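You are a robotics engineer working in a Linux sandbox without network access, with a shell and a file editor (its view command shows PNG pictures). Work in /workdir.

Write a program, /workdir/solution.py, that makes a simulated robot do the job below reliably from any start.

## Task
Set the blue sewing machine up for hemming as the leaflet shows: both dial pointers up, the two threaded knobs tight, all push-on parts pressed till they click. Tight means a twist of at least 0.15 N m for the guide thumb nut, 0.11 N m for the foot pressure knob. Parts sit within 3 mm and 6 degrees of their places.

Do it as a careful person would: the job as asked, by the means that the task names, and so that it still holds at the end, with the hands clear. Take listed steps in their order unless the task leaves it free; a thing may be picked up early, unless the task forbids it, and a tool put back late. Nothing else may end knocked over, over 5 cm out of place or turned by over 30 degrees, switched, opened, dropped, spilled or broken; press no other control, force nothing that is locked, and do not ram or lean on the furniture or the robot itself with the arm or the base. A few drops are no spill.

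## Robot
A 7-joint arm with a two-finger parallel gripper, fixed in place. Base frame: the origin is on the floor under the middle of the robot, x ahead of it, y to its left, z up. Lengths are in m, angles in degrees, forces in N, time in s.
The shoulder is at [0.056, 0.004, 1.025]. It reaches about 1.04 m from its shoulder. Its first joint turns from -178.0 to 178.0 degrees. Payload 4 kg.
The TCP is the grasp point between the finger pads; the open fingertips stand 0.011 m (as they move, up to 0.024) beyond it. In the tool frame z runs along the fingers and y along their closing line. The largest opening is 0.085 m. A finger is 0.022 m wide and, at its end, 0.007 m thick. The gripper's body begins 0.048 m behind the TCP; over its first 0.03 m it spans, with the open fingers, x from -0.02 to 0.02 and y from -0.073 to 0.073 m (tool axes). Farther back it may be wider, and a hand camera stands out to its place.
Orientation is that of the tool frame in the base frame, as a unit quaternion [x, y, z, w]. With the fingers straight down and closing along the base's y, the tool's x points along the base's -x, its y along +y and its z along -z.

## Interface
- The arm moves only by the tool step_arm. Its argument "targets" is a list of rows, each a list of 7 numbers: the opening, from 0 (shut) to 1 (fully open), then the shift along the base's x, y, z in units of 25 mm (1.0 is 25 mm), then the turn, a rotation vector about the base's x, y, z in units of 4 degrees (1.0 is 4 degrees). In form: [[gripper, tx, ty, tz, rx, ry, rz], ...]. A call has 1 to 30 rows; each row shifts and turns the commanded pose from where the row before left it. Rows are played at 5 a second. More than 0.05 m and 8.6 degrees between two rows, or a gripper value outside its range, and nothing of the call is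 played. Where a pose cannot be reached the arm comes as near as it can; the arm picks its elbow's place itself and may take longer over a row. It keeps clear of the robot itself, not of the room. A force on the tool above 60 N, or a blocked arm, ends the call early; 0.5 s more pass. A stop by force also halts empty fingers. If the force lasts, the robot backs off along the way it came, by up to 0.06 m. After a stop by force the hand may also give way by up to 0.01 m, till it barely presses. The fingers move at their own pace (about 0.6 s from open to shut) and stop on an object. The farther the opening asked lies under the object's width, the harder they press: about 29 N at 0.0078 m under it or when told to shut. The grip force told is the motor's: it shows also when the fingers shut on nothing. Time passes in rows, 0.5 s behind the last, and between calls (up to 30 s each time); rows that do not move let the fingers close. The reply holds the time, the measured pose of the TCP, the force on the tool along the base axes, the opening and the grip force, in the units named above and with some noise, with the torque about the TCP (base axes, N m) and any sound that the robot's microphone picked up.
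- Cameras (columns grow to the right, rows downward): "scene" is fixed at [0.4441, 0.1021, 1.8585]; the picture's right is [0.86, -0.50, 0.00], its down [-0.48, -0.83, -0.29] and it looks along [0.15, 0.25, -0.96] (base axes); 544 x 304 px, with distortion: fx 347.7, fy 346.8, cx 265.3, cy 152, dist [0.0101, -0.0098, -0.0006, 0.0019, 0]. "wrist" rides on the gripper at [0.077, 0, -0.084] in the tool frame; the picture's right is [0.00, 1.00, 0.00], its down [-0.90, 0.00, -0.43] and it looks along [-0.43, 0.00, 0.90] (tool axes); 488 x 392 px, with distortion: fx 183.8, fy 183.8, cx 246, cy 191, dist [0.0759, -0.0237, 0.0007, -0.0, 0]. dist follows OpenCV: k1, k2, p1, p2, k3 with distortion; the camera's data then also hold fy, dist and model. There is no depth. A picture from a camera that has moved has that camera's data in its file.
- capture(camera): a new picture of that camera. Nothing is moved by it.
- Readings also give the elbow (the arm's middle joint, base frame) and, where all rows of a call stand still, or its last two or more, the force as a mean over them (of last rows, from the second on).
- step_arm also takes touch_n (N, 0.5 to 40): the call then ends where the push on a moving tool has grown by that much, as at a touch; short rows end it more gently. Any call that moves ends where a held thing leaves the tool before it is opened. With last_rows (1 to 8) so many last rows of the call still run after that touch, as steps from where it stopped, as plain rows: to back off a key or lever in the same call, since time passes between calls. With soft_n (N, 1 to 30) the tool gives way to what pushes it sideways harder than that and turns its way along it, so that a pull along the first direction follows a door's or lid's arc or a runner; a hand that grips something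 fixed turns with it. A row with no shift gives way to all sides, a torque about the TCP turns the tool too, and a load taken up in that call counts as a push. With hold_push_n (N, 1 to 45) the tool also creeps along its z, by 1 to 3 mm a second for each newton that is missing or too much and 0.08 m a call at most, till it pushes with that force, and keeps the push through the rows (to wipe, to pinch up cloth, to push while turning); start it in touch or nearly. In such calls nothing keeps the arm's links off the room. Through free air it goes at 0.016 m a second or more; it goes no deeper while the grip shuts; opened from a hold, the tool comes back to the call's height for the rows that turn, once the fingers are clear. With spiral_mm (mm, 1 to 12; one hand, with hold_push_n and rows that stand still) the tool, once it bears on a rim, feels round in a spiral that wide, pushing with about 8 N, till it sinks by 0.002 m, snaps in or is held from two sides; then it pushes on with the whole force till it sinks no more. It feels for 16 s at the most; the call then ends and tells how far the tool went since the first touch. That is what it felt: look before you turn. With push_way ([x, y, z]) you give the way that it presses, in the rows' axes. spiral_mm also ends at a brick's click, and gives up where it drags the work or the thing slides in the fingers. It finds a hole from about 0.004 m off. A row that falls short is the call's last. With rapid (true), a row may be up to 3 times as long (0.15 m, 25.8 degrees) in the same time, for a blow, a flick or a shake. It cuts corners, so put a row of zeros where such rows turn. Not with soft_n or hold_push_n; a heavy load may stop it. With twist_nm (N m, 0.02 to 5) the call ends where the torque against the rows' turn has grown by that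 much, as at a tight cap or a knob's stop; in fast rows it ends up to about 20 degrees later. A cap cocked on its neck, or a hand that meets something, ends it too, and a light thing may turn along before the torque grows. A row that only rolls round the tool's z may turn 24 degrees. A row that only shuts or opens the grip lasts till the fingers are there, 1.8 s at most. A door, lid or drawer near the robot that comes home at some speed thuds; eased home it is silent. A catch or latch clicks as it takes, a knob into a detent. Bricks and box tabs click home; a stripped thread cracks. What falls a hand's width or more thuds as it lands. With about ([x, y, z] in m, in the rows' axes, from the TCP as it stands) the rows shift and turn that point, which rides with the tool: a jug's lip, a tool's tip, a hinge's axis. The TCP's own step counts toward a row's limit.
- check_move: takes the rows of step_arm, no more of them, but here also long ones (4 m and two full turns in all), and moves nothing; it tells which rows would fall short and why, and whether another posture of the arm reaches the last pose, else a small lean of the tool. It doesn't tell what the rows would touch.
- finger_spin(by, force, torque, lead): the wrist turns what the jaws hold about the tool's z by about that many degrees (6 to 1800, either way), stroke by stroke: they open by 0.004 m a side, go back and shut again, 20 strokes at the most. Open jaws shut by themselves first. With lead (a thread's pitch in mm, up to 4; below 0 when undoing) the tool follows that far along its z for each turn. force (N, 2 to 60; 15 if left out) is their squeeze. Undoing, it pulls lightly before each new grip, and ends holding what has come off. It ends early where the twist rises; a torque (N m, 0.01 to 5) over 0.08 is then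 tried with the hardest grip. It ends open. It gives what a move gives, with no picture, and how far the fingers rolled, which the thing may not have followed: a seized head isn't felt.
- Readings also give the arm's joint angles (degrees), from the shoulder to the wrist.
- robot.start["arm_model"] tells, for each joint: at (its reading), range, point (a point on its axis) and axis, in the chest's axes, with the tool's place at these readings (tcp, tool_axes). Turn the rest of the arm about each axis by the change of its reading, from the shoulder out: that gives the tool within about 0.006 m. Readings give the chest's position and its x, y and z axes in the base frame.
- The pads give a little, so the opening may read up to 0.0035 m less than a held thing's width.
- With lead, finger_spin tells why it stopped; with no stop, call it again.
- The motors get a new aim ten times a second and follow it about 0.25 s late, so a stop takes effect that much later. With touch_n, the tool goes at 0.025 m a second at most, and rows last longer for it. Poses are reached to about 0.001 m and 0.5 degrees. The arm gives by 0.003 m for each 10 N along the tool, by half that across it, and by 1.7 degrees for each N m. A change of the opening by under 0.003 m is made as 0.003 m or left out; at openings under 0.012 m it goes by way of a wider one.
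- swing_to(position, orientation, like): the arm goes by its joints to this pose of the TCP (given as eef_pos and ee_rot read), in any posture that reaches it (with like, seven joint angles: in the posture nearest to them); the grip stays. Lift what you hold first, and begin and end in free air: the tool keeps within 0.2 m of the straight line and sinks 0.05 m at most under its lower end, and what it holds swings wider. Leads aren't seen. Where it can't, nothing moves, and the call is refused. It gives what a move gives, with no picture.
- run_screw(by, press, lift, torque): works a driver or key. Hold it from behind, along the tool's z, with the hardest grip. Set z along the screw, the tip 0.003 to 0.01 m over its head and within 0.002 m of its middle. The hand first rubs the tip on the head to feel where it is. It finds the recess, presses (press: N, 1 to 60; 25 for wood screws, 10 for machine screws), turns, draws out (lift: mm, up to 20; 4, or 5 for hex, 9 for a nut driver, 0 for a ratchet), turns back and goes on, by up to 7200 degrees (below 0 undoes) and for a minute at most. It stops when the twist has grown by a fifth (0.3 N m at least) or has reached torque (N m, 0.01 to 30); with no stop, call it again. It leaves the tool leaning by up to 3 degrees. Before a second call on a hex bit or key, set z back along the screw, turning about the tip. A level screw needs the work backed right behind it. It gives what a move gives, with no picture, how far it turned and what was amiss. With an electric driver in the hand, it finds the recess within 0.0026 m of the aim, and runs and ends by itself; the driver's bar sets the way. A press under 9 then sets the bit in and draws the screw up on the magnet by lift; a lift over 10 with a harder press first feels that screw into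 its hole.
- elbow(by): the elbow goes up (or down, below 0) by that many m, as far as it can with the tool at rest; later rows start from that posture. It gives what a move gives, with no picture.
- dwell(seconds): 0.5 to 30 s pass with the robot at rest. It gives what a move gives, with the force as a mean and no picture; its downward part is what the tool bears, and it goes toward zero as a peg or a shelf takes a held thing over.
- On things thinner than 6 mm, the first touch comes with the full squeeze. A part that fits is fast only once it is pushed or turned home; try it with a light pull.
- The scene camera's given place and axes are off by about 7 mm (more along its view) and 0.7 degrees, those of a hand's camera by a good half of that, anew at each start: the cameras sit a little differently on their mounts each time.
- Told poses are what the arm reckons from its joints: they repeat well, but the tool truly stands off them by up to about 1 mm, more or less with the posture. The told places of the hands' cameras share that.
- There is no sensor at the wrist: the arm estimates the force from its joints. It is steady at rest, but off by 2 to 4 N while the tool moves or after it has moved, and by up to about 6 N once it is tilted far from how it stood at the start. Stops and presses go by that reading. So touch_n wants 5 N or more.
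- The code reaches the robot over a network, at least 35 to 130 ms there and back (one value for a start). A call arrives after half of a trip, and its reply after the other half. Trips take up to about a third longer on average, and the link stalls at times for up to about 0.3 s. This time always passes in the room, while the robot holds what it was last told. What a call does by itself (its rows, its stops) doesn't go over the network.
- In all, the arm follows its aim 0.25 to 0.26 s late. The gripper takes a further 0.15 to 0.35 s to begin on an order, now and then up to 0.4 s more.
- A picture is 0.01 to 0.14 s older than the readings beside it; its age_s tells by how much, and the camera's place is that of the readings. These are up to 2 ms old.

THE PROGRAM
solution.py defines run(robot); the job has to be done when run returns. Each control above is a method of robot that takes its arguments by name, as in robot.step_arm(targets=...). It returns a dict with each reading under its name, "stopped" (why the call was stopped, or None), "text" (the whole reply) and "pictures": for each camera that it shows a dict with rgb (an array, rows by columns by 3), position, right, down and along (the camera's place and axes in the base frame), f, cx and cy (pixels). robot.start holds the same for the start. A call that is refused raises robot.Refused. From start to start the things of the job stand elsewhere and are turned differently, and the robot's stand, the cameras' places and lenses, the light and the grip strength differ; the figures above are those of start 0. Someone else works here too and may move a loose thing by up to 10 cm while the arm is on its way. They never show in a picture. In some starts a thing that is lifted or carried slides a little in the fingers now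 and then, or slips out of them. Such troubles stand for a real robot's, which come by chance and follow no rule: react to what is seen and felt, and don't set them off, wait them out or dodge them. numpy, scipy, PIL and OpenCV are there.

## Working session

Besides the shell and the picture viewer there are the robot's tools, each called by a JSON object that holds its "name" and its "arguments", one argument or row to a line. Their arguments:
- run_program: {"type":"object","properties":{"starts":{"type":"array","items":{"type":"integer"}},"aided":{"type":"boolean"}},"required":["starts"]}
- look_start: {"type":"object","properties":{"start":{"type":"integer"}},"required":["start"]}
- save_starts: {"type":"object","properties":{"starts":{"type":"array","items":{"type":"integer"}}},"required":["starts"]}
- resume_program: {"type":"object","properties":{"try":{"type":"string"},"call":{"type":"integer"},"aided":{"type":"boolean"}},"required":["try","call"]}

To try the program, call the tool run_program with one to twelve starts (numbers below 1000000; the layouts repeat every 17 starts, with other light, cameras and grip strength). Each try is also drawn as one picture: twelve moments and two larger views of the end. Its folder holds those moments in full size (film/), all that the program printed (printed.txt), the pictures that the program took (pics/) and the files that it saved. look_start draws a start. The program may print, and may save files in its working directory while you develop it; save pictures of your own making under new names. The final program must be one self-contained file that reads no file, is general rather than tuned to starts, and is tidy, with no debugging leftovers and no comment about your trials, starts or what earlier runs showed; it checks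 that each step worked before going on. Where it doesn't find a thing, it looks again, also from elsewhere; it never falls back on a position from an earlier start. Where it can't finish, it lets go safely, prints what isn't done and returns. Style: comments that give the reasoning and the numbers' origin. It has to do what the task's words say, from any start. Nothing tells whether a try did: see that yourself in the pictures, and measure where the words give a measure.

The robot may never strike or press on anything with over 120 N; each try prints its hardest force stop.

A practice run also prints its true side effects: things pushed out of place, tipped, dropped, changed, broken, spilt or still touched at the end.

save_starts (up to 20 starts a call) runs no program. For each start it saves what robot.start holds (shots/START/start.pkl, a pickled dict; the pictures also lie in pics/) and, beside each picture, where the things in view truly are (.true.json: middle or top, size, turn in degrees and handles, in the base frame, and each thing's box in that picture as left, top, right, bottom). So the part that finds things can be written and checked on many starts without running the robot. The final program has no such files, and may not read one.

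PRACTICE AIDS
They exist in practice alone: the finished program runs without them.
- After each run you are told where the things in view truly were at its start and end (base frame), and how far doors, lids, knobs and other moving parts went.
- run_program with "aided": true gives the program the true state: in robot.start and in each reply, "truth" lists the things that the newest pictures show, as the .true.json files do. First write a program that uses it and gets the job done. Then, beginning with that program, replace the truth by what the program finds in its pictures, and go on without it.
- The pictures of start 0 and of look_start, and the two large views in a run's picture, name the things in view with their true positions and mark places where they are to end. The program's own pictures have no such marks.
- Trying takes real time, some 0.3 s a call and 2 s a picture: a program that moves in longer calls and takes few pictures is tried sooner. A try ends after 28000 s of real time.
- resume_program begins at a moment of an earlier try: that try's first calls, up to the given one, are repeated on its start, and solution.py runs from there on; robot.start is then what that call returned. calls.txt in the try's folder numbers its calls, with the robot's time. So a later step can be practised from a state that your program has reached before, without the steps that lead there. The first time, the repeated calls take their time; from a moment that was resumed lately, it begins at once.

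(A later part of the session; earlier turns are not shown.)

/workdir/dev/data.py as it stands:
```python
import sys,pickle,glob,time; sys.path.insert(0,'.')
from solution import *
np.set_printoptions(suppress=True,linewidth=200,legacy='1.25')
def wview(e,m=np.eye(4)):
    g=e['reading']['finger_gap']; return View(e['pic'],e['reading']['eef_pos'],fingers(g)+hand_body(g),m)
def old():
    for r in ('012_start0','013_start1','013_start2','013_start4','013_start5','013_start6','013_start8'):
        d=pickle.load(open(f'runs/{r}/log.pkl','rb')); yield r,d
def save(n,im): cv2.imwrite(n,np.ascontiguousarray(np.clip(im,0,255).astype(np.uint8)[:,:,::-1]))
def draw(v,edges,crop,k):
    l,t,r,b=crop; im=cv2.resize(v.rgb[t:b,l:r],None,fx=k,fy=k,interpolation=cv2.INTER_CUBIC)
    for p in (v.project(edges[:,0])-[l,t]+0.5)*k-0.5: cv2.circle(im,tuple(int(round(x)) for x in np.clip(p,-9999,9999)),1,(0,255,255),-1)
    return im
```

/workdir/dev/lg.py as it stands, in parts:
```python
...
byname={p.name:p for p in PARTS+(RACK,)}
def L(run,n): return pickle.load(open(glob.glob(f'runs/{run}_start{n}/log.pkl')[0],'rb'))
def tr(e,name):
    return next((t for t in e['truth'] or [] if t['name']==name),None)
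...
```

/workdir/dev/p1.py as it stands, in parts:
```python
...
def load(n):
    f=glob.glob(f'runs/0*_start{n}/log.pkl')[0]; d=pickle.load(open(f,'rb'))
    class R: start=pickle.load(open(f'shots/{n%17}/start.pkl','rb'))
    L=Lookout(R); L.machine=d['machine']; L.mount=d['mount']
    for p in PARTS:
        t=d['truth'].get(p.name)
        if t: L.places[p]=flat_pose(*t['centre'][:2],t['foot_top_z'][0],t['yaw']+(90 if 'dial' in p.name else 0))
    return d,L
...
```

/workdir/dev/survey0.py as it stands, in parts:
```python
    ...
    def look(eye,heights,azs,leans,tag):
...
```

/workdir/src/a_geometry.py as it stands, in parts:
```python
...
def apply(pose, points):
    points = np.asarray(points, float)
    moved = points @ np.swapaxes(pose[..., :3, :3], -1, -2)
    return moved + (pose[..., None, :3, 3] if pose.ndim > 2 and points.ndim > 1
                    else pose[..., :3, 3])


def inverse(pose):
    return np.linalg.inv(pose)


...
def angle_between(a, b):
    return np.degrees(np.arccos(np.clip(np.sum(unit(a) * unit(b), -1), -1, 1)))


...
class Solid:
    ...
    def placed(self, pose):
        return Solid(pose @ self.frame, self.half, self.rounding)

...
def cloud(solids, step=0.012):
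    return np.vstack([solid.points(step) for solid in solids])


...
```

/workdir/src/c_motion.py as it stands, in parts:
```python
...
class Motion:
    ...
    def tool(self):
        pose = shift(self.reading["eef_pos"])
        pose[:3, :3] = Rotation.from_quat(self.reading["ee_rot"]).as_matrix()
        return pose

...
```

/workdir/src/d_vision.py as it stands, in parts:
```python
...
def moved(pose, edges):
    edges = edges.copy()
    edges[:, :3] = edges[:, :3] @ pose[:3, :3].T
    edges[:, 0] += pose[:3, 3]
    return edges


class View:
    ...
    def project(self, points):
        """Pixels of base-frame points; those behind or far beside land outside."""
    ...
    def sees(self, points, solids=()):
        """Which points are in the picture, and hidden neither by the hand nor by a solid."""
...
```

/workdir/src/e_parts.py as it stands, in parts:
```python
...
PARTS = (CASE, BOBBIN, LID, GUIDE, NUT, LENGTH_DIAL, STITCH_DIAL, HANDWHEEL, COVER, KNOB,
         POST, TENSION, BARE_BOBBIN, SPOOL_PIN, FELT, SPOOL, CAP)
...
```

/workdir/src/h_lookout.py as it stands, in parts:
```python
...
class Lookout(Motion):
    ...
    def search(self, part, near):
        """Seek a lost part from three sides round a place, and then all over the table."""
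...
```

```bash
cd /workdir && cat src/j_job.py dev/tail.py dev/build.sh dev/lg.py dev/ev.py dev/dry.py
```

```text
# ------------------------------------------------------------------ the job

PITCH = 0.001  # of both threads


class Job(Handler):
    """Fits the parts one after the other."""

    def __init__(self, robot):
        super().__init__(robot)
        self.last_seen = {}

    @property
    def clicked(self):
        return "snap" in self.heard

    def bear(self, axis, force, rows=5, **options):
        """Press against an axis with this force."""
        return self.rest(rows, hold_push_n=force, push_way=(-axis).tolist(), **options)

    def wiggle(self, pose, angle):
        """Turn the held part about its axis while leaning on it, which frees it where it binds."""
        axis = pose[:3, 2]
        self.play(np.tile(np.r_[0, 0, 0, axis * angle / 3], (3, 1)), hold_push_n=7,
                  push_way=(-axis).tolist(), about=(pose[:3, 3] - self.tool[:3, 3]).tolist())

    def insert(self, part):
        """Slide the held part onto its pin or into its socket, and let go of it."""
        target, axis = self.carry.target, self.carry.target[:3, 2]
        end, entry = target @ self.carry.grasp, part.entry - part.drop

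        def left():
            return (self.tool[:3, 3] - end[:3, 3]) @ axis

        self.heard = ""
        self.way_out = self.carry.place.distance * axis
        self.reach(shift((entry + 0.004) * axis) @ end)
        beyond = 0.0 if part in (CASE, BOBBIN) else 0.0015  # these two hang free until they drop
        self.straight(shift(-beyond * axis) @ end, 0.004, touch_n=7)
        if left() > max(entry - 0.003, 0.002):
            self.bear(axis, 25 if part.clicks else 8, 10, spiral_mm=4)
            if left() > max(entry - 0.002, 0.002) and not self.clicked:
                raise Trouble("it does not go in")
        if part.keyed and not part.clicks:
            for angle in (1, -2, 3, -4, 5, -6):
                if left() > 0.0012:
                    self.wiggle(self.tool @ inverse(self.carry.grasp), angle)
        if part.clicks:
            for force in (12, 20, 27):
                if not self.clicked and left() > -0.003:
                    self.bear(axis, force)
        elif left() > 0.0015:
            self.bear(axis, 9)
        if abs(self.force @ axis) > 5:
            self.bear(axis, 2, 2)  # a bent arm would spring forward as the fingers open
        self.fitted.append(part)
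        self.let_go(target @ shift(-part.drop * Z))

    def press(self, part, forces=(20, 30)):
        """Press a part home with the shut fingertips."""
        pose = self.places[part]
        tips = Hold(0.0, part.height, play=0, on_corner=True)
        options = approaches(self, self.solids(but=part), pose, 0.035, 0.0, styles([tips], LEANS))
        options = sorted((approach for sides in options.values() for approach in sides.values()),
                         key=lambda approach: approach.cost)
        approach = options[self.go_before(pose, options)]
        self.come_in(pose @ shift(-0.002 * Z) @ approach.tool, pose[:3, 2], approach.distance, 7)
        for force in forces:
            if not self.clicked:
                self.bear(pose[:3, 2], force)
        self.bear(pose[:3, 2], 2, 2)
        height = (inverse(pose) @ self.tool @ inverse(approach.tool))[2, 3]
        self.back_out()
        return height

    def stroke_plan(self, part):
        """The longest turn that the hand can give a knob: the tool's poses along it in the
        frame of the seat, clockwise, and the approach to the first of them."""
        seat, solids = self.machine @ part.seat, self.solids(but=part)
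        hold = replace(part.holds[0], sides=tuple(np.arange(180, -180, -7.5)), play=0)
        options = approaches(self, solids, seat, 0.03, 0.008, styles([hold], (0, -12, 12, -24, 24, 30, -36)))
        for rows in range(12, 3, -1):
            runs = [(style, (first + np.arange(rows + 1)) % len(hold.sides))
                    for style, sides in options.items() for first in sides]
            runs = [(style, run) for style, run in runs if all(k in options[style] for k in run)]
            if runs:
                strokes = np.array([style.grasps[run] for style, run in runs])
                postures, costs = self.rate(solids, seat @ strokes[:, ::2])
                costs += [max(options[style][k].cost for k in run) for style, run in runs]
                best = costs.argmin()
                if costs[best] < 8 or (np.isfinite(costs[best]) and rows <= 6):
                    style, run = runs[best]
                    return strokes[best], replace(options[style][run[0]], posture=postures[best])
        raise Trouble("the hand has no room to turn it")

    def screw(self, part):
        """Run a knob down its thread stroke by stroke, and tighten it."""
        seat = self.machine @ part.seat
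        stroke, approach = self.stroke_plan(part)
        advance = PITCH * 7.5 * (len(stroke) - 1) / 360
        self.go_before(seat, [approach])
        self.come_in(seat @ shift(part.drop * Z) @ stroke[0], Z, approach.distance)
        height, stops = part.drop, 0
        for _ in range(int((part.drop + 1.5 * PITCH) / advance) + 3):
            begin = self.tool
            self.grip(0.0)
            heights = np.maximum(height - np.linspace(0, advance, len(stroke)), 0)
            way = seat @ shift(heights[:, None] * Z) @ stroke
            stopped = self.follow(way[1:], begin, twist_nm=part.twist + 0.03)
            stops, height = stops + 1 if stopped else 0, heights[-1]
            self.after_stroke(part, stopped)
            self.grip(approach.gap)
            if stops == 4:
                break
            reached = np.argmin([self.miss(pose) for pose in way])
            back = seat @ shift(height * Z) @ stroke[np.r_[reached:0:-2, 0, 0][1:]]
            self.follow(back, rapid=True)
        self.back_out()

    def after_stroke(self, part, stopped):
        pass

    def check(self, part):
        self.snap()

    def fit(self, part):
        if part not in self.places:
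            self.search(part, self.last_seen.get(part, self.machine[:3, 3]))
        if part not in self.fitted:
            self.last_seen[part] = self.places[part][:3, 3]
            self.fetch(part)
            self.insert(part)
        if part.twist:
            self.screw(part)
        self.check(part)
        if part.clicks and not self.clicked:
            self.press(part)
            if not self.clicked:
                raise Trouble("no click was heard")

    def get_clear(self):
        """After trouble: leave the narrow place, and put down what is still in the fingers."""
        if self.held is not None and not self.holding():
            self.last_seen[self.held] = self.tool[:3, 3]
            self.held, self.load = None, []
        self.back_out()
        if self.held is not None:
            raise Trouble("still holding")

    def run(self):
        self.survey()
        for part in PARTS:
            for _ in range(4):
                try:
                    self.fit(part)
                    break
                except Trouble as trouble:
                    print(f"{part.name}: {trouble}")
                    self.get_clear()
            else:
                return
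        posture = high_posture(self.joints[0], self.joints[6])
        self.travel(self.solids(), self.arm.forward(posture[None])[0][0], posture)


def run(robot):
    Job(robot).run()

import pickle,re,traceback
np.set_printoptions(suppress=True,linewidth=200,legacy="1.25")
PRESS_ALL=True
class Tap:
    def __init__(s,robot): s.r=robot; s.last=None; s.start=robot.start; s.Refused=robot.Refused
    def __getattr__(s,k): return getattr(s.r,k)
    def capture(s,**k):
        s.last=s.r.capture(**k); return s.last
class Dev(Job):
    def __init__(s,robot):
        super().__init__(Tap(robot)); s.log=[]; s.calls=[]; s.stack=['s']; s.part=None; s.lines=[]
    def note(s,*a): s.lines.append(f"{s.reading['time_s']:.0f} "+' '.join(map(str,a)))
    def call(s,c,**a):
        try: r=super().call(c,**a)
        except s.robot.Refused as e: s.note('REFUSED',c,str(e)[:60]); raise
        R=s.reading; t=[l for l in R['text'].split('\n') if not re.match(r'(time_s|eef_pos|ee_rot|wrist_force|torque|finger_gap|finger_force|joint angles|elbow|joints allow a turn about the tool.s z of|chest \w+|mean force):',l)]
        s.calls.append(dict(c=c,opt={k:v for k,v in a.items() if k not in('targets','like','position','orientation')},n=len(a.get('targets',[])),t=R['time_s'],tool=s.tool,F=R['wrist_force'],T=R['torque'],gap=s.gap,ff=R['finger_force'],text=' '.join(t),stack='/'.join(s.stack),part=s.part and s.part.name,q=s.joints))
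        return r
    def snap(s):
        v=super().snap(); r=s.robot.last
        s.log.append(dict(tag='/'.join(s.stack),part=s.part and s.part.name,pic=r['pictures']['wrist'],reading={k:v for k,v in s.reading.items() if k!='pictures'},truth=r.get('truth'),places={p.name:T for p,T in s.places.items()},held=s.held and s.held.name,grasp=s.held and s.carry.grasp,fitted=[p.name for p in s.fitted]))
        return v
    def fit(s,p):
        s.part=p; super().fit(p)
        if PRESS_ALL and p in (BOBBIN,COVER,BARE_BOBBIN):
            s.heard=''; s.places[p]=s.places[p]@shift([0,0,0.0015*(p is BOBBIN)]); print(' press',p.name,round(s.press(p,(20,33))*1e3,1),s.clicked); s.snap()
    def let_go(s,pose):
        if PRESS_ALL and s.held in (SPOOL,GUIDE) and 'insert' in s.stack: s.bear(Z,18); s.bear(Z,25,3); s.bear(Z,2,2); print(' push',s.held.name,s.clicked)
        super().let_go(pose)
    def after_stroke(s,p,stopped):
        if stopped: s.rest(3)
def wrap_(name):
    f=getattr(Dev,name)
    def g(s,*a,**k):
        s.stack.append(name)
        try: return f(s,*a,**k)
        finally: s.stack.pop()
    setattr(Dev,name,g)
for n_ in ('pick','bring','insert','press','screw','check','search','put_down','drag_cover','make_way','travel','get_clear'): wrap_(n_)
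def run(robot):
    d=Dev(robot)
    try: d.run()
    except Exception as e: print(d.part and d.part.name,traceback.format_exc()[-500:])
    finally: pickle.dump(dict(log=d.log,calls=d.calls,lines=d.lines,machine=d.machine,mount=d.mount,table=d.table,start={k:v for k,v in robot.start.items() if k!='pictures'}),open('log.pkl','wb'))
#!/bin/bash
# build.sh [dev tail]: concatenates src/*.py (+ a dev tail) into solution.py
cd /workdir; cat src/*.py "$@" > solution.py
# lg.py run start part [stack-regex] : calls of one part, in the machine frame
from data import *
import re
byname={p.name:p for p in PARTS+(RACK,)}
def L(run,n): return pickle.load(open(glob.glob(f'runs/{run}_start{n}/log.pkl')[0],'rb'))
def tr(e,name):
    return next((t for t in e['truth'] or [] if t['name']==name),None)
def short(t):
    t=re.sub(r'; the commanded pose.*','',t); return t.replace('the force on the tool changed by as much as was asked','touch').replace('stopped in row','stop')[:110]
if __name__=='__main__':
    d=L(*sys.argv[1:3]); Mi=inverse(d['machine']); name=[k for k in byname if sys.argv[3] in k][0]; rx=sys.argv[4] if len(sys.argv)>4 else ''
    t0,t1=map(float,sys.argv[5:7]) if len(sys.argv)>5 else (0,1e9)
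    ev=[(c['t'],0,c) for c in d['calls'] if c['part']==name]+[(e['reading']['time_s'],1,dict(e,i=i)) for i,e in enumerate(d['log']) if e['part']==name]
    for t,k,c in sorted(ev,key=lambda x:x[:2]):
        if not re.search(rx,c['tag'] if k else c['stack']) or not t0<=t<=t1: continue
        if k:
            T=tr(c,name); print(f"   pic{c['i']}",T and ((apply(Mi,T['centre'])*1e3).round(1),round(wrap(T['yaw']-heading(d['machine'][:3,0]))),T['tilt']))
        elif c['c']!='dwell':
            o=' '.join(f'{k[:5]}={v}' for k,v in c['opt'].items() if k not in('push_way','about'))
            print(f"{t:.0f} {c['stack'].split('/')[-1][:6]} {c['c'][:2]}{c['n']} {o}",(apply(Mi,c['tool'][:3,3])*1e3).round(1),'F',(np.array(c['F'])@Mi[:3,:3].T).round(0).astype(int),f"Tz{c['T'][2]:.2f} g{c['gap']*1e3:.1f}",short(c['text']))
# ev.py run : drops and in-hand slides of every try
from lg import *
for f in sorted(glob.glob(f'runs/{sys.argv[1]}_start*/log.pkl')):
    d=pickle.load(open(f,'rb')); Mi=inverse(d['machine']); n=f.split('start')[1][:-8]; C=d['calls']
    for i,c in enumerate(C):
        if 'left the tool' in c['text'] or 'thud' in c['text'] or 'crack' in c['text']:
            e=next((e for e in d['log'] if e['reading']['time_s']>c['t'] and tr(e,c['part'])),None); T=e and tr(e,c['part'])
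            print(n,f"{c['t']:.0f}",c['part'],c['stack'][2:],c['c'][:2],c['n'],(apply(Mi,c['tool'][:3,3])*1e3).round(),short(c['text'])[:50],'->',T and ((apply(Mi,T['centre'])*1e3).round().tolist(),T['tilt']))
    for i,e in enumerate(d['log']):
        T=e['held'] and tr(e,e['held'])
        if T and len(sys.argv)>2:
            p=byname[e['held']]; v=wview(e); P=v.tool@inverse(e['grasp']); c=cloud(p.shape); mid=(c.max(0)+c.min(0))/2
            err=(np.array(T['centre'])-apply(P,mid))@v.tool[:3,:3]*1e3; tilt=T['tilt']-angle_between(P[:3,2],Z)
            if np.abs(err).max()>float(sys.argv[2]) or abs(tilt)>2: print('   ',n,i,p.name,'slide',err.round(1),'tilt',round(tilt))
# kinematic dry run of the whole job (no contact, no vision)
from p3 import *
import solution as S
class Fake:
    class Refused(Exception): pass
    def __init__(s,n):
        s.start=pickle.load(open(f'shots/{n%17}/start.pkl','rb')); s.arm=Kinematics(s.start); s.q=np.array(s.start['joint angles'],float); s.g=OPEN; s.t=0; s.job=None; s.n=0; s.worst=(1,)
        s.T=s.arm.forward(s.q[None])[0][0]
    def rep(s):
        s.n+=1; return {'eef_pos':s.T[:3,3].tolist(),'ee_rot':Rotation.from_matrix(s.T[:3,:3]).as_quat(),'joint angles':s.q.tolist(),'finger_gap':s.g,'wrist_force':[0,0,0],'text':'heard: snap','stopped':None,'time_s':s.t}
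    def dwell(s,seconds): s.t+=seconds+0.3; return s.rep()
    def swing_to(s,position,orientation,like):
        s.t+=1+np.abs(np.array(like)-s.q).max()/30; s.q=np.array(like); s.T=s.arm.forward(s.q[None])[0][0]; return s.rep()
    def step_arm(s,targets,about=None,**k):
        for r in targets:
            r=np.array(r); assert np.linalg.norm(r[1:4])*0.025<=0.05*(3 if k.get('rapid') else 1) and np.linalg.norm(r[4:])*4<=8.6*(3 if k.get('rapid') else 1),r
            s.T[:3,3]+=r[1:4]*0.025; s.T[:3,:3]=Rotation.from_rotvec(r[4:]*4,degrees=True).as_matrix()@s.T[:3,:3]; s.t+=0.2
            s.q=s.arm.refine(s.q[None],s.T[None],3)[0]
        s.g=targets[-1][0]*OPEN
        if s.g==0 and s.job.w: s.g=s.job.w
        s.t+=0.7; return s.rep()
class J(Job):
    w=0
    def survey(s): pass
    def snap(s): return None
    def spot_again(s,p,v): return s.places[p]
    def measure_held(s,v): pass
    def check(s,p): pass
    def pick(s,p,o):
        s.w=o[0].hold.width; super().pick(p,o)
    def put_down(s):
        print('  aside',s.held.name,(apply(inverse(s.machine),s.carry.target[:3,3])[:2]*1e3).round(),round(s.carry.pick.cost,1),round(s.carry.place.cost,1),end=';'); super().put_down()
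    def drag_cover(s,a):
        b=s.places[COVER][:3,3]; r=super().drag_cover(a); print('  drag',r,((s.places[COVER][:3,3]-b)@s.machine[:3,:3]*1e3).round(),end=';'); return r
    def stroke_plan(s,p):
        r=super().stroke_plan(p); print(f'  stroke {len(r[0])-1}/{angle_between(r[0][0][:3,2],-Z):.0f}/{r[1].cost:.1f}',end=';'); return r
    def get_clear(s): raise SystemError
if __name__=='__main__':
  for n in map(int,sys.argv[1:]):
    d,L=world(n); f=Fake(n); j=J(f); f.job=j; j.machine=L.machine; j.places=L.places; t=time.time(); print(n,end='')
    try: j.run()
    except SystemError: pass
    print(' =>',len(j.fitted),round(f.t),f.n,'cpu',round(time.time()-t),flush=True)
```

```bash
cd /workdir && export OMP_NUM_THREADS=1 OPENBLAS_NUM_THREADS=1; ls runs/031_start22; cat > dev/sc.py <<'E'
# sc.py run start part : per stroke of a screw: actual turn, torque at end, torque after opening, spring-back
from lg import *
d=L(*sys.argv[1:3]); name=[k for k in byname if sys.argv[3] in k][0]; Mi=inverse(d['machine'])
C=[c for c in d['calls'] if c['part']==name and c['stack'].endswith('screw')]
def yaw(a,b): return Rotation.from_matrix(b[:3,:3]@a[:3,:3].T).as_rotvec(degrees=True)[2]
tot=0;out=[]
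for i,c in enumerate(C):
    if i and c['gap']>C[i-1]['gap']+0.003 and C[i-1]['ff']>15:
        j=i-1
        while C[j-1]['ff']>15: j-=1
        t=yaw(C[j]['tool'],C[i-1]['tool']); tot+=t
        out.append(f"{-tot/360:.1f}:{C[j]['T'][2]-C[j-1]['T'][2]:+.2f}/{C[j+1]['T'][2]-c['T'][2]:+.2f}/{C[i-1]['T'][2]-c['T'][2]:+.2f}/{yaw(C[i-1]['tool'],c['tool']):+.2f}{'*' if 'stopped' in C[j+1]['text'] else ''}")
print(' '.join(out))
E
for n in 22 27; do for p in nut knob; do echo $n $p; python3 dev/sc.py 031 $n $p; done; done
```

```text
calls.txt
film
film.png
log.pkl
pics
printed.txt
solution.py
22 nut
0.2:-0.07/-0.04/-0.04/+0.00 0.5:+0.03/+0.02/+0.02/+0.00 0.7:-0.14/-0.02/+0.03/+0.00* 0.9:-0.04/+0.00/-0.04/-0.02* 1.1:-0.11/-0.06/-0.06/+0.50 1.4:+0.04/+0.02/+0.02/+0.02 1.6:-0.01/-0.01/+0.00/+0.00* 1.8:-0.07/-0.04/-0.04/+0.00 2.1:-0.01/-0.13/-0.13/+0.09 2.3:+0.01/-0.03/-0.02/+0.00* 2.5:-0.01/-0.05/-0.05/+0.19 2.7:-0.01/+0.00/+0.00/+0.00* 3.0:-0.01/+0.06/+0.06/+0.02 3.2:+0.02/+0.00/+0.00/+0.00 3.4:-0.07/+0.09/+0.09/+0.12 3.7:+0.02/+0.05/+0.05/-0.01 3.9:-0.10/-0.01/-0.01/+0.00 4.1:+0.04/+0.03/+0.03/+0.03 4.4:+0.05/-0.03/-0.03/-0.04 4.6:+0.02/-0.05/-0.05/+0.00 4.8:+0.01/+0.15/+0.15/-0.10 5.0:-0.07/+0.03/+0.03/+0.00 5.2:-0.04/-0.01/-0.02/+0.00* 5.5:-0.02/-0.14/-0.14/+0.00 5.7:+0.01/+0.02/+0.02/+0.08 5.9:+0.02/-0.04/-0.04/-0.16 6.1:-0.01/+0.04/+0.12/+0.00* 6.3:+0.02/+0.00/-0.13/+0.00* 6.4:+0.02/-0.06/-0.08/-0.14* 6.4:+0.02/-0.02/-0.05/+0.00*
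22 knob
0.3:+0.03/+0.03/+0.03/+0.57 0.5:-0.02/+0.02/+0.02/-0.11 0.8:+0.00/+0.02/+0.02/-0.11 0.9:-0.02/+0.00/-0.01/+0.00* 1.1:+0.02/+0.01/+0.01/-0.11 1.4:+0.00/+0.00/+0.00/-0.11 1.6:+0.03/+0.02/+0.02/+0.00 1.8:+0.00/-0.01/-0.01/-0.00* 2.0:+0.01/+0.03/+0.03/-0.00 2.3:+0.01/+0.08/+0.08/-0.23 2.4:-0.03/-0.03/-0.02/+0.00* 2.6:+0.03/+0.04/+0.04/+0.00 2.7:+0.05/+0.01/+0.02/+0.00* 2.9:-0.02/+0.01/+0.01/+0.00 3.2:+0.03/+0.05/+0.05/-0.00 3.4:-0.02/+0.02/+0.02/+0.23 3.7:+0.02/+0.01/+0.01/-0.11 4.0:+0.02/-0.05/-0.05/-0.12 4.2:-0.03/-0.02/-0.02/+0.00 4.2:+0.00/+0.00/-0.02/+0.00* 4.5:+0.01/+0.05/+0.05/-0.12 4.7:+0.01/+0.05/+0.05/+0.00 4.8:+0.00/-0.02/-0.02/+0.00* 5.1:+0.00/+0.05/+0.05/+0.00 5.3:-0.01/+0.04/+0.04/-0.00 5.6:+0.00/+0.01/+0.01/-0.00 5.6:+0.01/-0.01/-0.01/+0.00* 5.8:-0.01/+0.07/+0.07/-0.11 6.0:+0.03/-0.17/-0.15/+0.00* 6.0:+0.01/-0.17/-0.08/+0.00* 6.0:-0.02/-0.14/-0.13/+0.49* 6.0:+0.00/-0.07/-0.09/+0.00*
27 nut
0.2:-0.09/-0.04/-0.04/+0.00 0.5:-0.03/-0.02/-0.02/+0.00 0.7:-0.03/-0.05/-0.05/-0.07 1.0:+0.08/+0.04/+0.04/-0.00 1.1:-0.24/+0.06/+0.03/+0.00* 1.4:+0.00/+0.04/+0.04/+0.11 1.6:-0.03/-0.03/-0.03/-0.04 1.9:-0.02/+0.01/+0.01/+0.07 2.1:-0.20/+0.12/+0.12/+0.25 2.4:-0.05/+0.05/+0.05/+0.40 2.6:+0.01/-0.05/-0.05/+0.32 2.9:+0.00/+0.00/+0.00/+0.21 3.1:+0.02/+0.09/+0.09/+0.00 3.4:+0.31/+0.16/+0.16/-0.37 3.6:-0.09/+0.00/+0.00/+0.00 3.9:-0.14/-0.12/-0.12/+0.00 4.1:+0.02/-0.11/-0.11/+0.00 4.4:-0.04/+0.05/+0.05/-0.04 4.6:+0.01/-0.09/-0.09/+0.00 4.9:-0.08/-0.01/-0.04/+0.00* 5.1:-0.01/-0.03/-0.03/+0.00 5.4:+0.13/-0.10/-0.10/+0.03 5.6:-0.06/-0.05/-0.05/+0.00 5.9:-0.08/-0.02/-0.02/-0.11 6.1:-0.07/-0.07/-0.17/+0.07* 6.3:+0.02/+0.13/+0.13/-0.03 6.6:+0.03/-0.01/-0.01/+0.00 6.6:-0.12/-0.07/+0.05/-0.05* 6.7:+0.00/+0.03/-0.12/-0.06* 6.8:+0.12/-0.27/-0.07/+0.00* 6.9:+0.10/-0.03/-0.19/+0.00*
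27 knob
0.1:+0.04/-0.01/-0.04/+0.00* 0.2:+0.10/-0.01/-0.01/+0.08* 0.4:+0.01/-0.03/-0.01/+0.00* 0.6:+0.01/+0.13/+0.13/-0.58 0.8:+0.03/-0.04/-0.03/+0.00* 0.8:+0.00/-0.02/-0.01/+0.00* 0.9:-0.02/-0.03/+0.00/+0.00* 1.2:-0.02/+0.05/+0.05/+0.00 1.4:+0.01/-0.14/-0.14/+0.12 1.4:-0.07/-0.02/-0.03/+0.00* 1.7:-0.03/-0.13/-0.13/-0.14 1.9:+0.07/+0.00/+0.00/+0.01 2.2:+0.03/-0.16/-0.16/-0.05 2.3:-0.03/+0.01/+0.02/+0.00* 2.5:+0.03/+0.01/+0.01/+0.00 2.6:+0.05/+0.00/+0.02/-0.09* 2.9:+0.05/-0.10/-0.10/-0.52 3.1:+0.01/-0.02/-0.02/+0.00 3.2:-0.03/-0.04/-0.03/+0.00* 3.2:-0.10/-0.01/+0.02/+0.00* 3.5:-0.03/-0.01/-0.01/-0.12 3.6:+0.07/-0.02/-0.01/+0.00* 3.8:-0.02/+0.02/+0.00/+0.00* 3.9:-0.13/-0.01/-0.02/+0.00* 4.0:-0.07/-0.01/-0.03/+0.00*
```

```bash
cd /workdir && export OMP_NUM_THREADS=1 OPENBLAS_NUM_THREADS=1; cat dev/data.py; head -c 900 runs/031_start22/calls.txt; echo; python3 dev/ev.py 031 1.5
```

```text
import sys,pickle,glob,time; sys.path.insert(0,'.')
from solution import *
np.set_printoptions(suppress=True,linewidth=200,legacy='1.25')
def wview(e,m=np.eye(4)):
    g=e['reading']['finger_gap']; return View(e['pic'],e['reading']['eef_pos'],fingers(g)+hand_body(g),m)
def old():
    for r in ('012_start0','013_start1','013_start2','013_start4','013_start5','013_start6','013_start8'):
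        d=pickle.load(open(f'runs/{r}/log.pkl','rb')); yield r,d
def save(n,im): cv2.imwrite(n,np.ascontiguousarray(np.clip(im,0,255).astype(np.uint8)[:,:,::-1]))
def draw(v,edges,crop,k):
    l,t,r,b=crop; im=cv2.resize(v.rgb[t:b,l:r],None,fx=k,fy=k,interpolation=cv2.INTER_CUBIC)
    for p in (v.project(edges[:,0])-[l,t]+0.5)*k-0.5: cv2.circle(im,tuple(int(round(x)) for x in np.clip(p,-9999,9999)),1,(0,255,255),-1)
    return im
1 0.1 s capture
2 14.2 s swing_to
3 15.3 s dwell
4 15.4 s capture
5 19.5 s swing_to
6 20.6 s dwell
7 20.7 s capture
8 23.4 s swing_to
9 24.5 s dwell
10 24.6 s capture
11 27.1 s swing_to
12 27.9 s step_arm
13 28.7 s step_arm
14 29.7 s dwell
15 29.9 s capture
16 32.4 s swing_to
17 33.5 s dwell
18 33.5 s capture
19 35.9 s swing_to
20 36.7 s step_arm
21 37.5 s step_arm
22 38.6 s dwell
23 38.8 s capture
24 41.0 s step_arm
25 45.5 s swing_to
26 46.9 s step_arm
27 47.7 s step_arm
28 48.5 s step_arm
29 49.6 s dwell
30 49.6 s capture
31 52.0 s swing_to
32 53.0 s step_arm
33 53.8 s step_arm
34 54.6 s step_arm
35 55.6 s dwell
36 55.7 s capture
37 58.6 s swing_to
38 59.4 s step_arm
39 60.2 s step_arm
40 61.3 s dwell
41 61.3 s capture
42 63.3 s swing_to
43 64.1 s step_arm
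44 64.9 s step_arm
45 66.1 s dwell
46 66.2 s capture
47 73.9 s swing_to
48 75.0 s dwell
49 75.0 s capture
50 84.3 s swing_to
51 85
17 164 bobbin case bring/travel st 24 [-154. -181.  116.] heard: thud stop 13: the held thing left the tool -> ([-117.0, -149.0, 16.0], 90)
    22 25 hem guide slide [ 2.1 -0.  -0.6] tilt 0
26 283 bobbin cover pick st 3 [-331.  -34.   98.] stop 3: the held thing left the tool -> ([-333.0, -31.0, 18.0], 0)
    26 35 length dial slide [-0.7  0.7 -2. ] tilt 0
    27 22 bobbin cover slide [-0.1 -0.1  1.8] tilt 2
    27 25 hem guide slide [0.1 0.2 1.5] tilt 0
    27 27 hem guide slide [-0.6 -0.3  1.8] tilt 5
    27 36 stitch dial slide [ 1.6 -0.8 -0.7] tilt -1
    27 52 tension wheel slide [2.4 0.  0.7] tilt 0
30 276 hem guide pick st 3 [-360. -210.   87.] stop 3: the held thing left the tool -> ([-384.0, -191.0, 8.0], 0)
30 762 small handwheel make_way/pick st 3 [107. 111.  81.] stop 3: the held thing left the tool -> ([110.0, 108.0, 11.0], 0)
30 765 small handwheel search/travel st 6 [105. 109. 101.] stop 1: the held thing left the tool -> ([110.0, 108.0, 11.0], 0)
30 818 small handwheel make_way/put_down/bring/travel st 30 [-423. -137.  268.] heard: thud stop 30: the held thing left the tool -> ([-445.0, -88.0, 11.0], 0)
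30 906 top cover pick st 3 [ -22. -235.   78.] stop 3: the held thing left the tool -> ([-50.0, -234.0, 6.0], 0)
    30 22 bobbin cover slide [0.8 0.  1.9] tilt 3
    30 29 hem guide slide [1.6 0.2 5.3] tilt 2
    30 32 guide thumb nut slide [0.5 0.6 1. ] tilt 4
```

```bash
cd /workdir && export OMP_NUM_THREADS=1 OPENBLAS_NUM_THREADS=1; cat > dev/h1.py <<'E'
from lg import *
d=L(*sys.argv[1:3]); T=[]
for i,e in enumerate(d['log']):
    if e['held'] and e['tag'].endswith(sys.argv[3] if len(sys.argv)>3 else 'bring') and 'put_down' not in e['tag']:
        p=byname[e['held']]; v=wview(e,d['mount']); P=v.tool@inverse(e['grasp']); c=v.project(apply(P,[[0,0,p.height/2]]))[0].astype(int)
        l,t=np.clip(c[0]-50,0,388),np.clip(c[1]-50,0,292); ed=moved(P,p.look.edges); ed=ed[v.sees(ed[:,0],[s.placed(P) for s in p.shape]+v.hand)]
        T.append(draw(v,ed[::2],(l,t,l+100,t+100),3))
while len(T)%5: T.append(T[0]*0)
save('v/a.png',np.vstack([np.hstack(T[k:k+5]) for k in range(0,len(T),5)]))
E
python3 dev/h1.py 031 30
```

```text
(no output)
```

View /workdir/v/a.png

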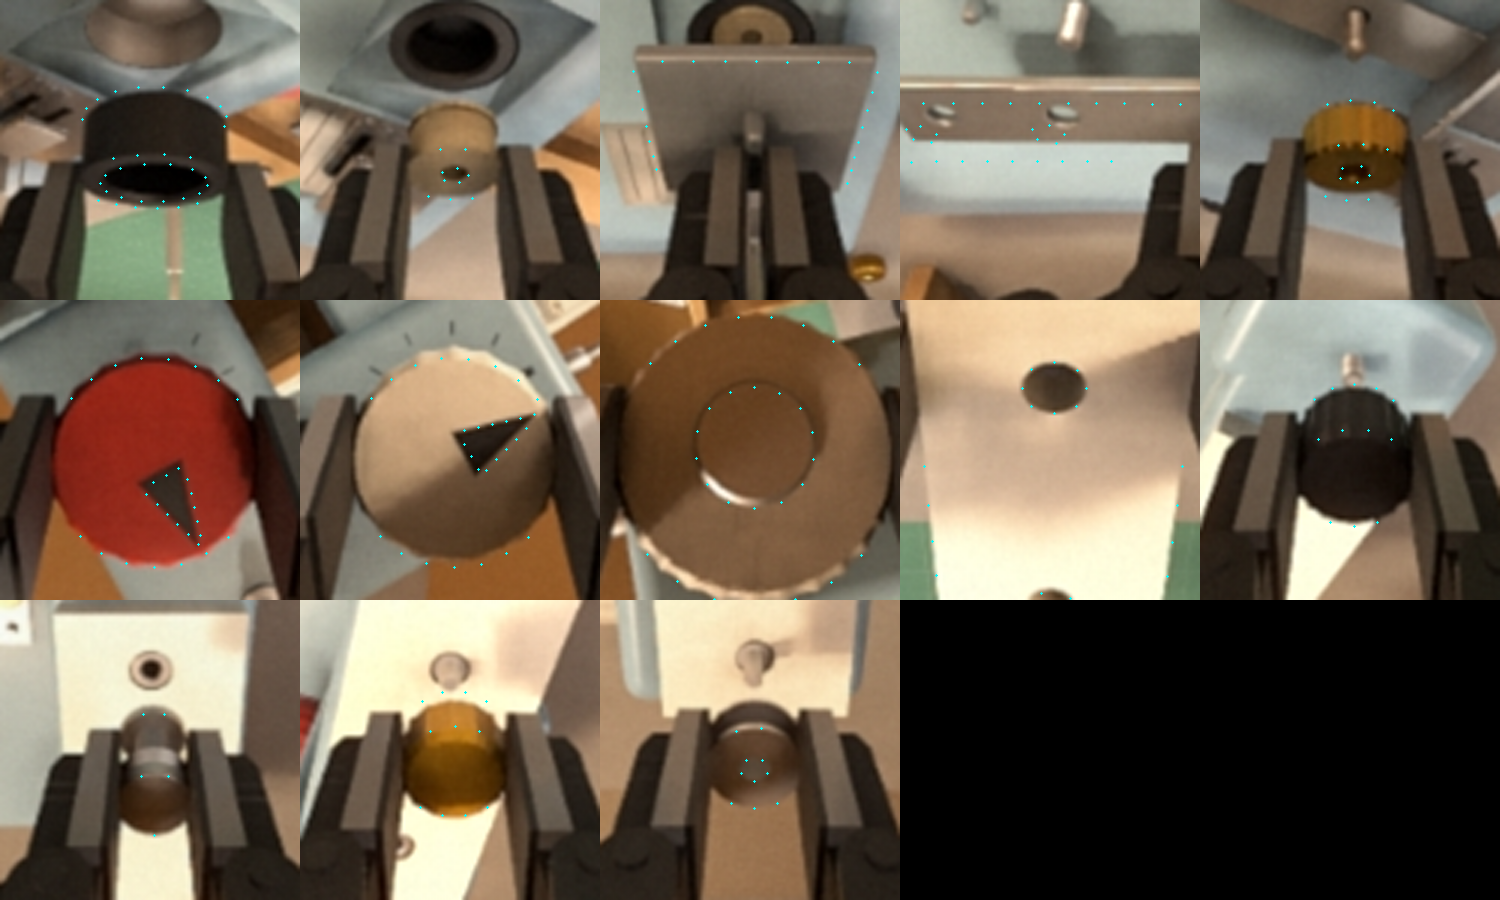

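```bash
cd /workdir && export OMP_NUM_THREADS=1 OPENBLAS_NUM_THREADS=1; cat > dev/h2.py <<'E'
# h2.py run part starts.. : all pictures of a part, cropped round its true place
from lg import *
name=[k for k in byname if sys.argv[2] in k][0]; T=[]
for n in sys.argv[3:]:
  d=L(sys.argv[1],n)
  for i,e in enumerate(d['log']):
    t=tr(e,name)
    if e['part']==name and t:
        v=wview(e,d['mount']); c=v.project(np.array([t['centre']]))[0].astype(int)
        l,u=np.clip(c[0]-40,0,408),np.clip(c[1]-40,0,312); im=cv2.resize(v.rgb[u:u+80,l:l+80],None,fx=3,fy=3,interpolation=cv2.INTER_CUBIC)
        cv2.putText(im,f"{n}/{i} {e['tag'][2:][-14:]} {t['tilt']}",(2,12),0,0.45,(0,255,255),1); T.append(im)
T=T[:24]
while len(T)%6: T.append(T[0]*0)
save('v/a.png',np.vstack([np.hstack(T[k:k+6]) for k in range(0,len(T),6)]))
E
python3 dev/h2.py 031 bare 22 26 27 30; python3 - <<'E'
import pickle
d=pickle.load(open('/workdir/runs/031_start30/log.pkl','rb'))
s={}
for e in d['log']:
    for t in e['truth'] or []: s[t['name']]=t.get('size')
print(s)
E
```

```text
{'bobbin case': [0.032, 0.032, 0.014], 'wound bobbin': [0.02, 0.02, 0.012], 'hem guide': [0.078, 0.056, 0.016], 'top cover': [0.218, 0.056, 0.012], 'spool felt': [0.032, 0.032, 0.005], 'hemming thread spool': [0.032, 0.032, 0.056], 'bare steel bobbin': [0.02, 0.02, 0.012], 'bobbin cover': [0.046, 0.054, 0.012], 'guide thumb nut': [0.023, 0.023, 0.011], 'stitch dial': [0.043, 0.043, 0.018], 'length dial': [0.043, 0.043, 0.018], 'small handwheel': [0.055, 0.055, 0.022], 'foot pressure knob': [0.025, 0.025, 0.018], 'thread guide post': [0.016, 0.016, 0.037], 'tension wheel': [0.023, 0.023, 0.014], 'spool pin': [0.018, 0.018, 0.087]}
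```

View /workdir/v/a.png

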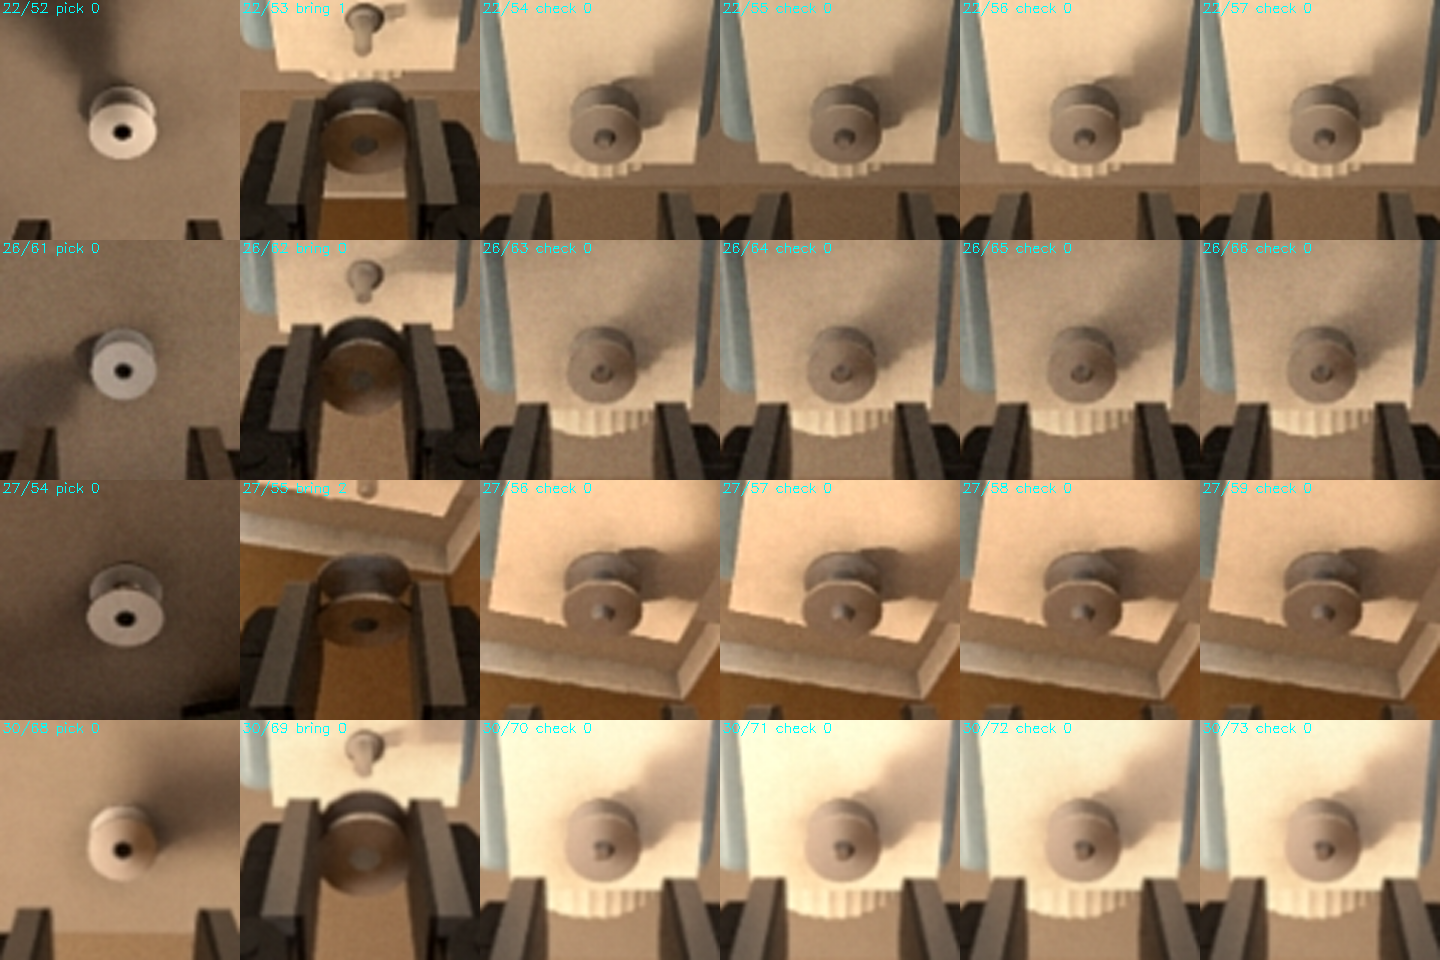

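```bash
cd /workdir && export OMP_NUM_THREADS=1 OPENBLAS_NUM_THREADS=1; cat > dev/h3.py <<'E'
# h3.py run : in-hand offset at 'bring' against the true offset when the fingers shut
from lg import *
for f in sorted(glob.glob(f'runs/{sys.argv[1]}_start*/log.pkl')):
    d=pickle.load(open(f,'rb')); n=f.split('start')[1][:-8]; C=d['calls']; out=[]
    for i,e in enumerate(d['log']):
        T=e['held'] and tr(e,e['held'])
        if not T or not e['tag'].endswith('bring'): continue
        h=next(x for x in d['log'][i::-1] if x['tag'].endswith('pick')); T0=tr(h,e['held'])
        if not T0: continue
        c=next(c for c in C if c['t']>h['reading']['time_s'] and c['ff']>15); A=c['tool']; B=wview(e).tool
        a=apply(inverse(A),T0['centre']); b=apply(inverse(B),T['centre']); p=byname[e['held']]
        cl=cloud(p.shape); nom=apply(inverse(e['grasp']),(cl.max(0)+cl.min(0))/2)
        g=(B@inverse(A))[:3,2]; tilt=T['tilt']-angle_between(g,Z); down=-A[2,:3]
        s=(b-a)*1e3; ax=s@down; la=s@np.cross(Y,down)
        out.append(f"{p.name.split()[-1][:5]}({la:+.1f},{ax:+.1f},{tilt:.0f}|{(a-nom)@np.cross(Y,down)*1e3:+.1f},{(a-nom)@down*1e3:+.1f})")
    print(n,' '.join(out))
E
python3 dev/h3.py 031
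```

```text
17 
22 case(+0.1,-1.3,-0|-1.0,+0.8) bobbi(+0.3,-0.1,0|+0.2,+0.0) cover(+1.4,-0.1,-0|+0.2,-0.2) guide(+0.3,+0.4,-0|+1.9,-0.0) nut(+1.0,-0.4,-0|-0.1,+0.2) dial(-1.1,-1.0,-0|+0.2,+0.1) dial(-0.7,-1.0,-0|+1.4,+0.0) handw(+0.3,-0.8,-0|+0.5,+0.9) cover(-0.1,+0.2,0|+0.1,+0.5) knob(+0.2,+0.4,-1|+0.3,-0.3) post(+0.2,-0.7,-0|+0.4,+0.6) wheel(-0.5,+0.3,-1|-0.9,-0.3) bobbi(+1.2,+0.2,1|-0.4,+0.8)
26 case(-0.9,+0.4,-1|+0.5,-0.2) bobbi(-0.2,+0.4,1|+0.5,+0.3) cover(+0.2,-0.4,1|-0.2,-0.5) guide(-0.0,+0.2,-0|+0.4,+0.5) nut(-0.4,-0.5,0|+1.4,+0.2) dial(-0.9,-0.7,-0|-1.1,-0.1) dial(+1.2,-1.3,0|-1.1,+0.0) handw(-0.2,+0.5,-0|+0.2,+0.1) cover(-0.6,-0.2,-0|+0.6,+0.4) knob(-0.4,-0.2,-1|+0.1,+0.4) post(-0.3,+0.0,-0|+0.4,+0.5) wheel(-0.4,-0.3,1|-0.1,-0.2) bobbi(-0.0,+0.4,-0|-0.2,+0.2)
27 case(+1.1,-0.8,-0|+0.2,+0.3) bobbi(+0.1,-0.2,-0|+0.6,-0.4) cover(-0.5,+1.9,2|-0.4,-0.3) guide(+1.6,+0.4,-0|-2.1,+1.0) guide(-1.9,+1.9,5|+0.6,-0.5) nut(+0.7,-0.6,-0|-1.2,+0.4) dial(+0.7,-0.2,-1|-1.5,+0.5) dial(+1.2,+0.4,-1|-0.4,-1.9) handw(+0.9,-0.6,0|-1.2,-0.1) cover(-0.9,-0.0,0|+1.2,-0.1) knob(-0.3,+0.6,1|-0.1,-0.2) post(+1.2,-0.6,-0|-0.0,+0.4) wheel(+1.5,+0.2,-0|+0.9,+0.0) bobbi(-0.9,-0.5,2|+0.1,+0.2)
30 case(-0.0,-0.0,1|-1.0,+0.8) bobbi(+0.1,+0.4,1|+0.7,+0.5) cover(+0.1,+2.5,3|-0.2,-0.4) guide(+0.3,+5.4,1|-1.0,+0.1) nut(-0.1,+0.8,4|+0.2,+0.3) dial(-0.9,-0.3,0|+0.6,-0.7) dial(+0.4,+0.3,0|+0.7,-0.2) handw(+0.1,+0.1,-0|+1.2,-0.8) cover(-0.5,+0.1,0|+0.2,+0.5) knob(-0.3,-0.5,-1|+0.3,+0.2) post(+0.8,-0.2,-1|-0.4,+0.7) wheel(+0.7,-0.3,-0|-1.8,-0.0) bobbi(+0.4,-0.5,-0|-0.7,+0.7)
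```

```bash
cd /workdir && export OMP_NUM_THREADS=1 OPENBLAS_NUM_THREADS=1; cat > dev/i1.py <<'E'
# i1.py run : summary of each insertion
from lg import *
for f in sorted(glob.glob(f'runs/{sys.argv[1]}_start*/log.pkl')):
    d=pickle.load(open(f,'rb')); n=f.split('start')[1][:-8]; C=d['calls']; out=[]
    for p in PARTS:
        s=''
        for k,c in enumerate(C):
            if c['part']!=p.name or not re.search('insert|press',c['stack']) or 'travel' in c['stack']: continue
            o=c['opt']
            if 'spiral_mm' in o:
                ax=-np.array(o['push_way']); m=c['tool'][:3,3]-C[k-1]['tool'][:3,3]; s+=f"S{np.linalg.norm(m-ax*(m@ax))*1e3:.1f}"
            elif 'about' in o: s+='w'
            elif o.get('hold_push_n',0)>8: s+=f".{o['hold_push_n']}"
            if 'snap' in c['text']: s+='!'
        if s: out.append(p.name.split()[-1][:5]+':'+s)
    print(n,'grip',round(np.median([c['ff'] for c in C if c['ff']>15]),1),' '.join(out))
E
python3 dev/i1.py 031; cat runs/031_start26/printed.txt; cat dev/p3.py | head -20
```

```text
17 grip 31.2 
22 grip 25.6 bobbi:.20.33 cover:.12.20! guide:S1.2wwwwww.9.18.25 dial:.12.20! dial:.12.20.27! handw:.12.20! cover:.20.33 post:S1.9! wheel:.12.20!
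26 grip 40.6 bobbi:.20.33 cover:.12.20! guide:.18.25 dial:.12.20! dial:.12.20! handw:.12.20! cover:www.20.33 post:.12.20! wheel:.12!
27 grip 42.7 bobbi:.20.33 cover:S1.5! guide:wwwwww.9.18.25 dial:.12.20.27! dial:.12.20! handw:S0.7! cover:.20.33 post:.12.20! wheel:.12!
30 grip 41.6 bobbi:.20.33 cover:S1.6! guide:wwwwww.9.18.25 dial:.12.20.27! dial:.12.20.27! handw:.12.20! cover:www.20.33 post:.12.20! wheel:.12!
 press wound bobbin -2.8 False
bobbin cover: the fingers did not get hold of it
 push hem guide False
small handwheel: it was not where it had been seen
 press top cover -0.6 False
bare steel bobbin: there is no free way for the arm
bare steel bobbin: there is no free way for the arm
bare steel bobbin: there is no free way for the arm
bare steel bobbin: there is no free way for the arm
from p1 import *
byname={p.name:p for p in PARTS+(RACK,)}
def world(n):
    d,L=load(n); L.places={byname[k]:v for k,v in pickle.load(open(f'dev/found{n}.pkl','rb')).items()}; return d,L
if __name__=='__main__':
  for n in map(int,sys.argv[1:]):
    d,L=world(n); out=[]; t=time.time()
    for p in PARTS:
        so=L.solids(p); seat=L.machine@p.seat; st=styles(p.holds[:1],p.leans)
        picks=grip_options(L,so,L.places[p],HOVER,PICK_PLAY,st)
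        places=grip_options(L,so,seat@shift(p.drop*Z),p.entry+STANDOFF-p.drop,RELEASE_PLAY,st)
        c=carries(picks,places,seat,p.look.turns); mn=lambda o:min([v[1].min() for v in o.values()]+[np.inf])
        if not c or c[0].cost>7:
            a=grip_options(L,so,L.places[p],HOVER,PICK_PLAY,styles(p.holds,LEANS))
            out.append(f"{p.name.split()[-1] if 'bobbin' not in p.name and 'dial' not in p.name else p.name}: {c[0].cost if c else np.inf:.1f} pick {mn(picks):.1f} any {mn(a):.1f} place {mn(places):.1f}"+(f" at {(apply(inverse(L.machine),L.places[p][:3,3])[:2]*1e3).round()}" if mn(a)>5 else ''))
        L.places[p]=seat
    print(n,round(time.time()-t),' | '.join(out),flush=True)
```

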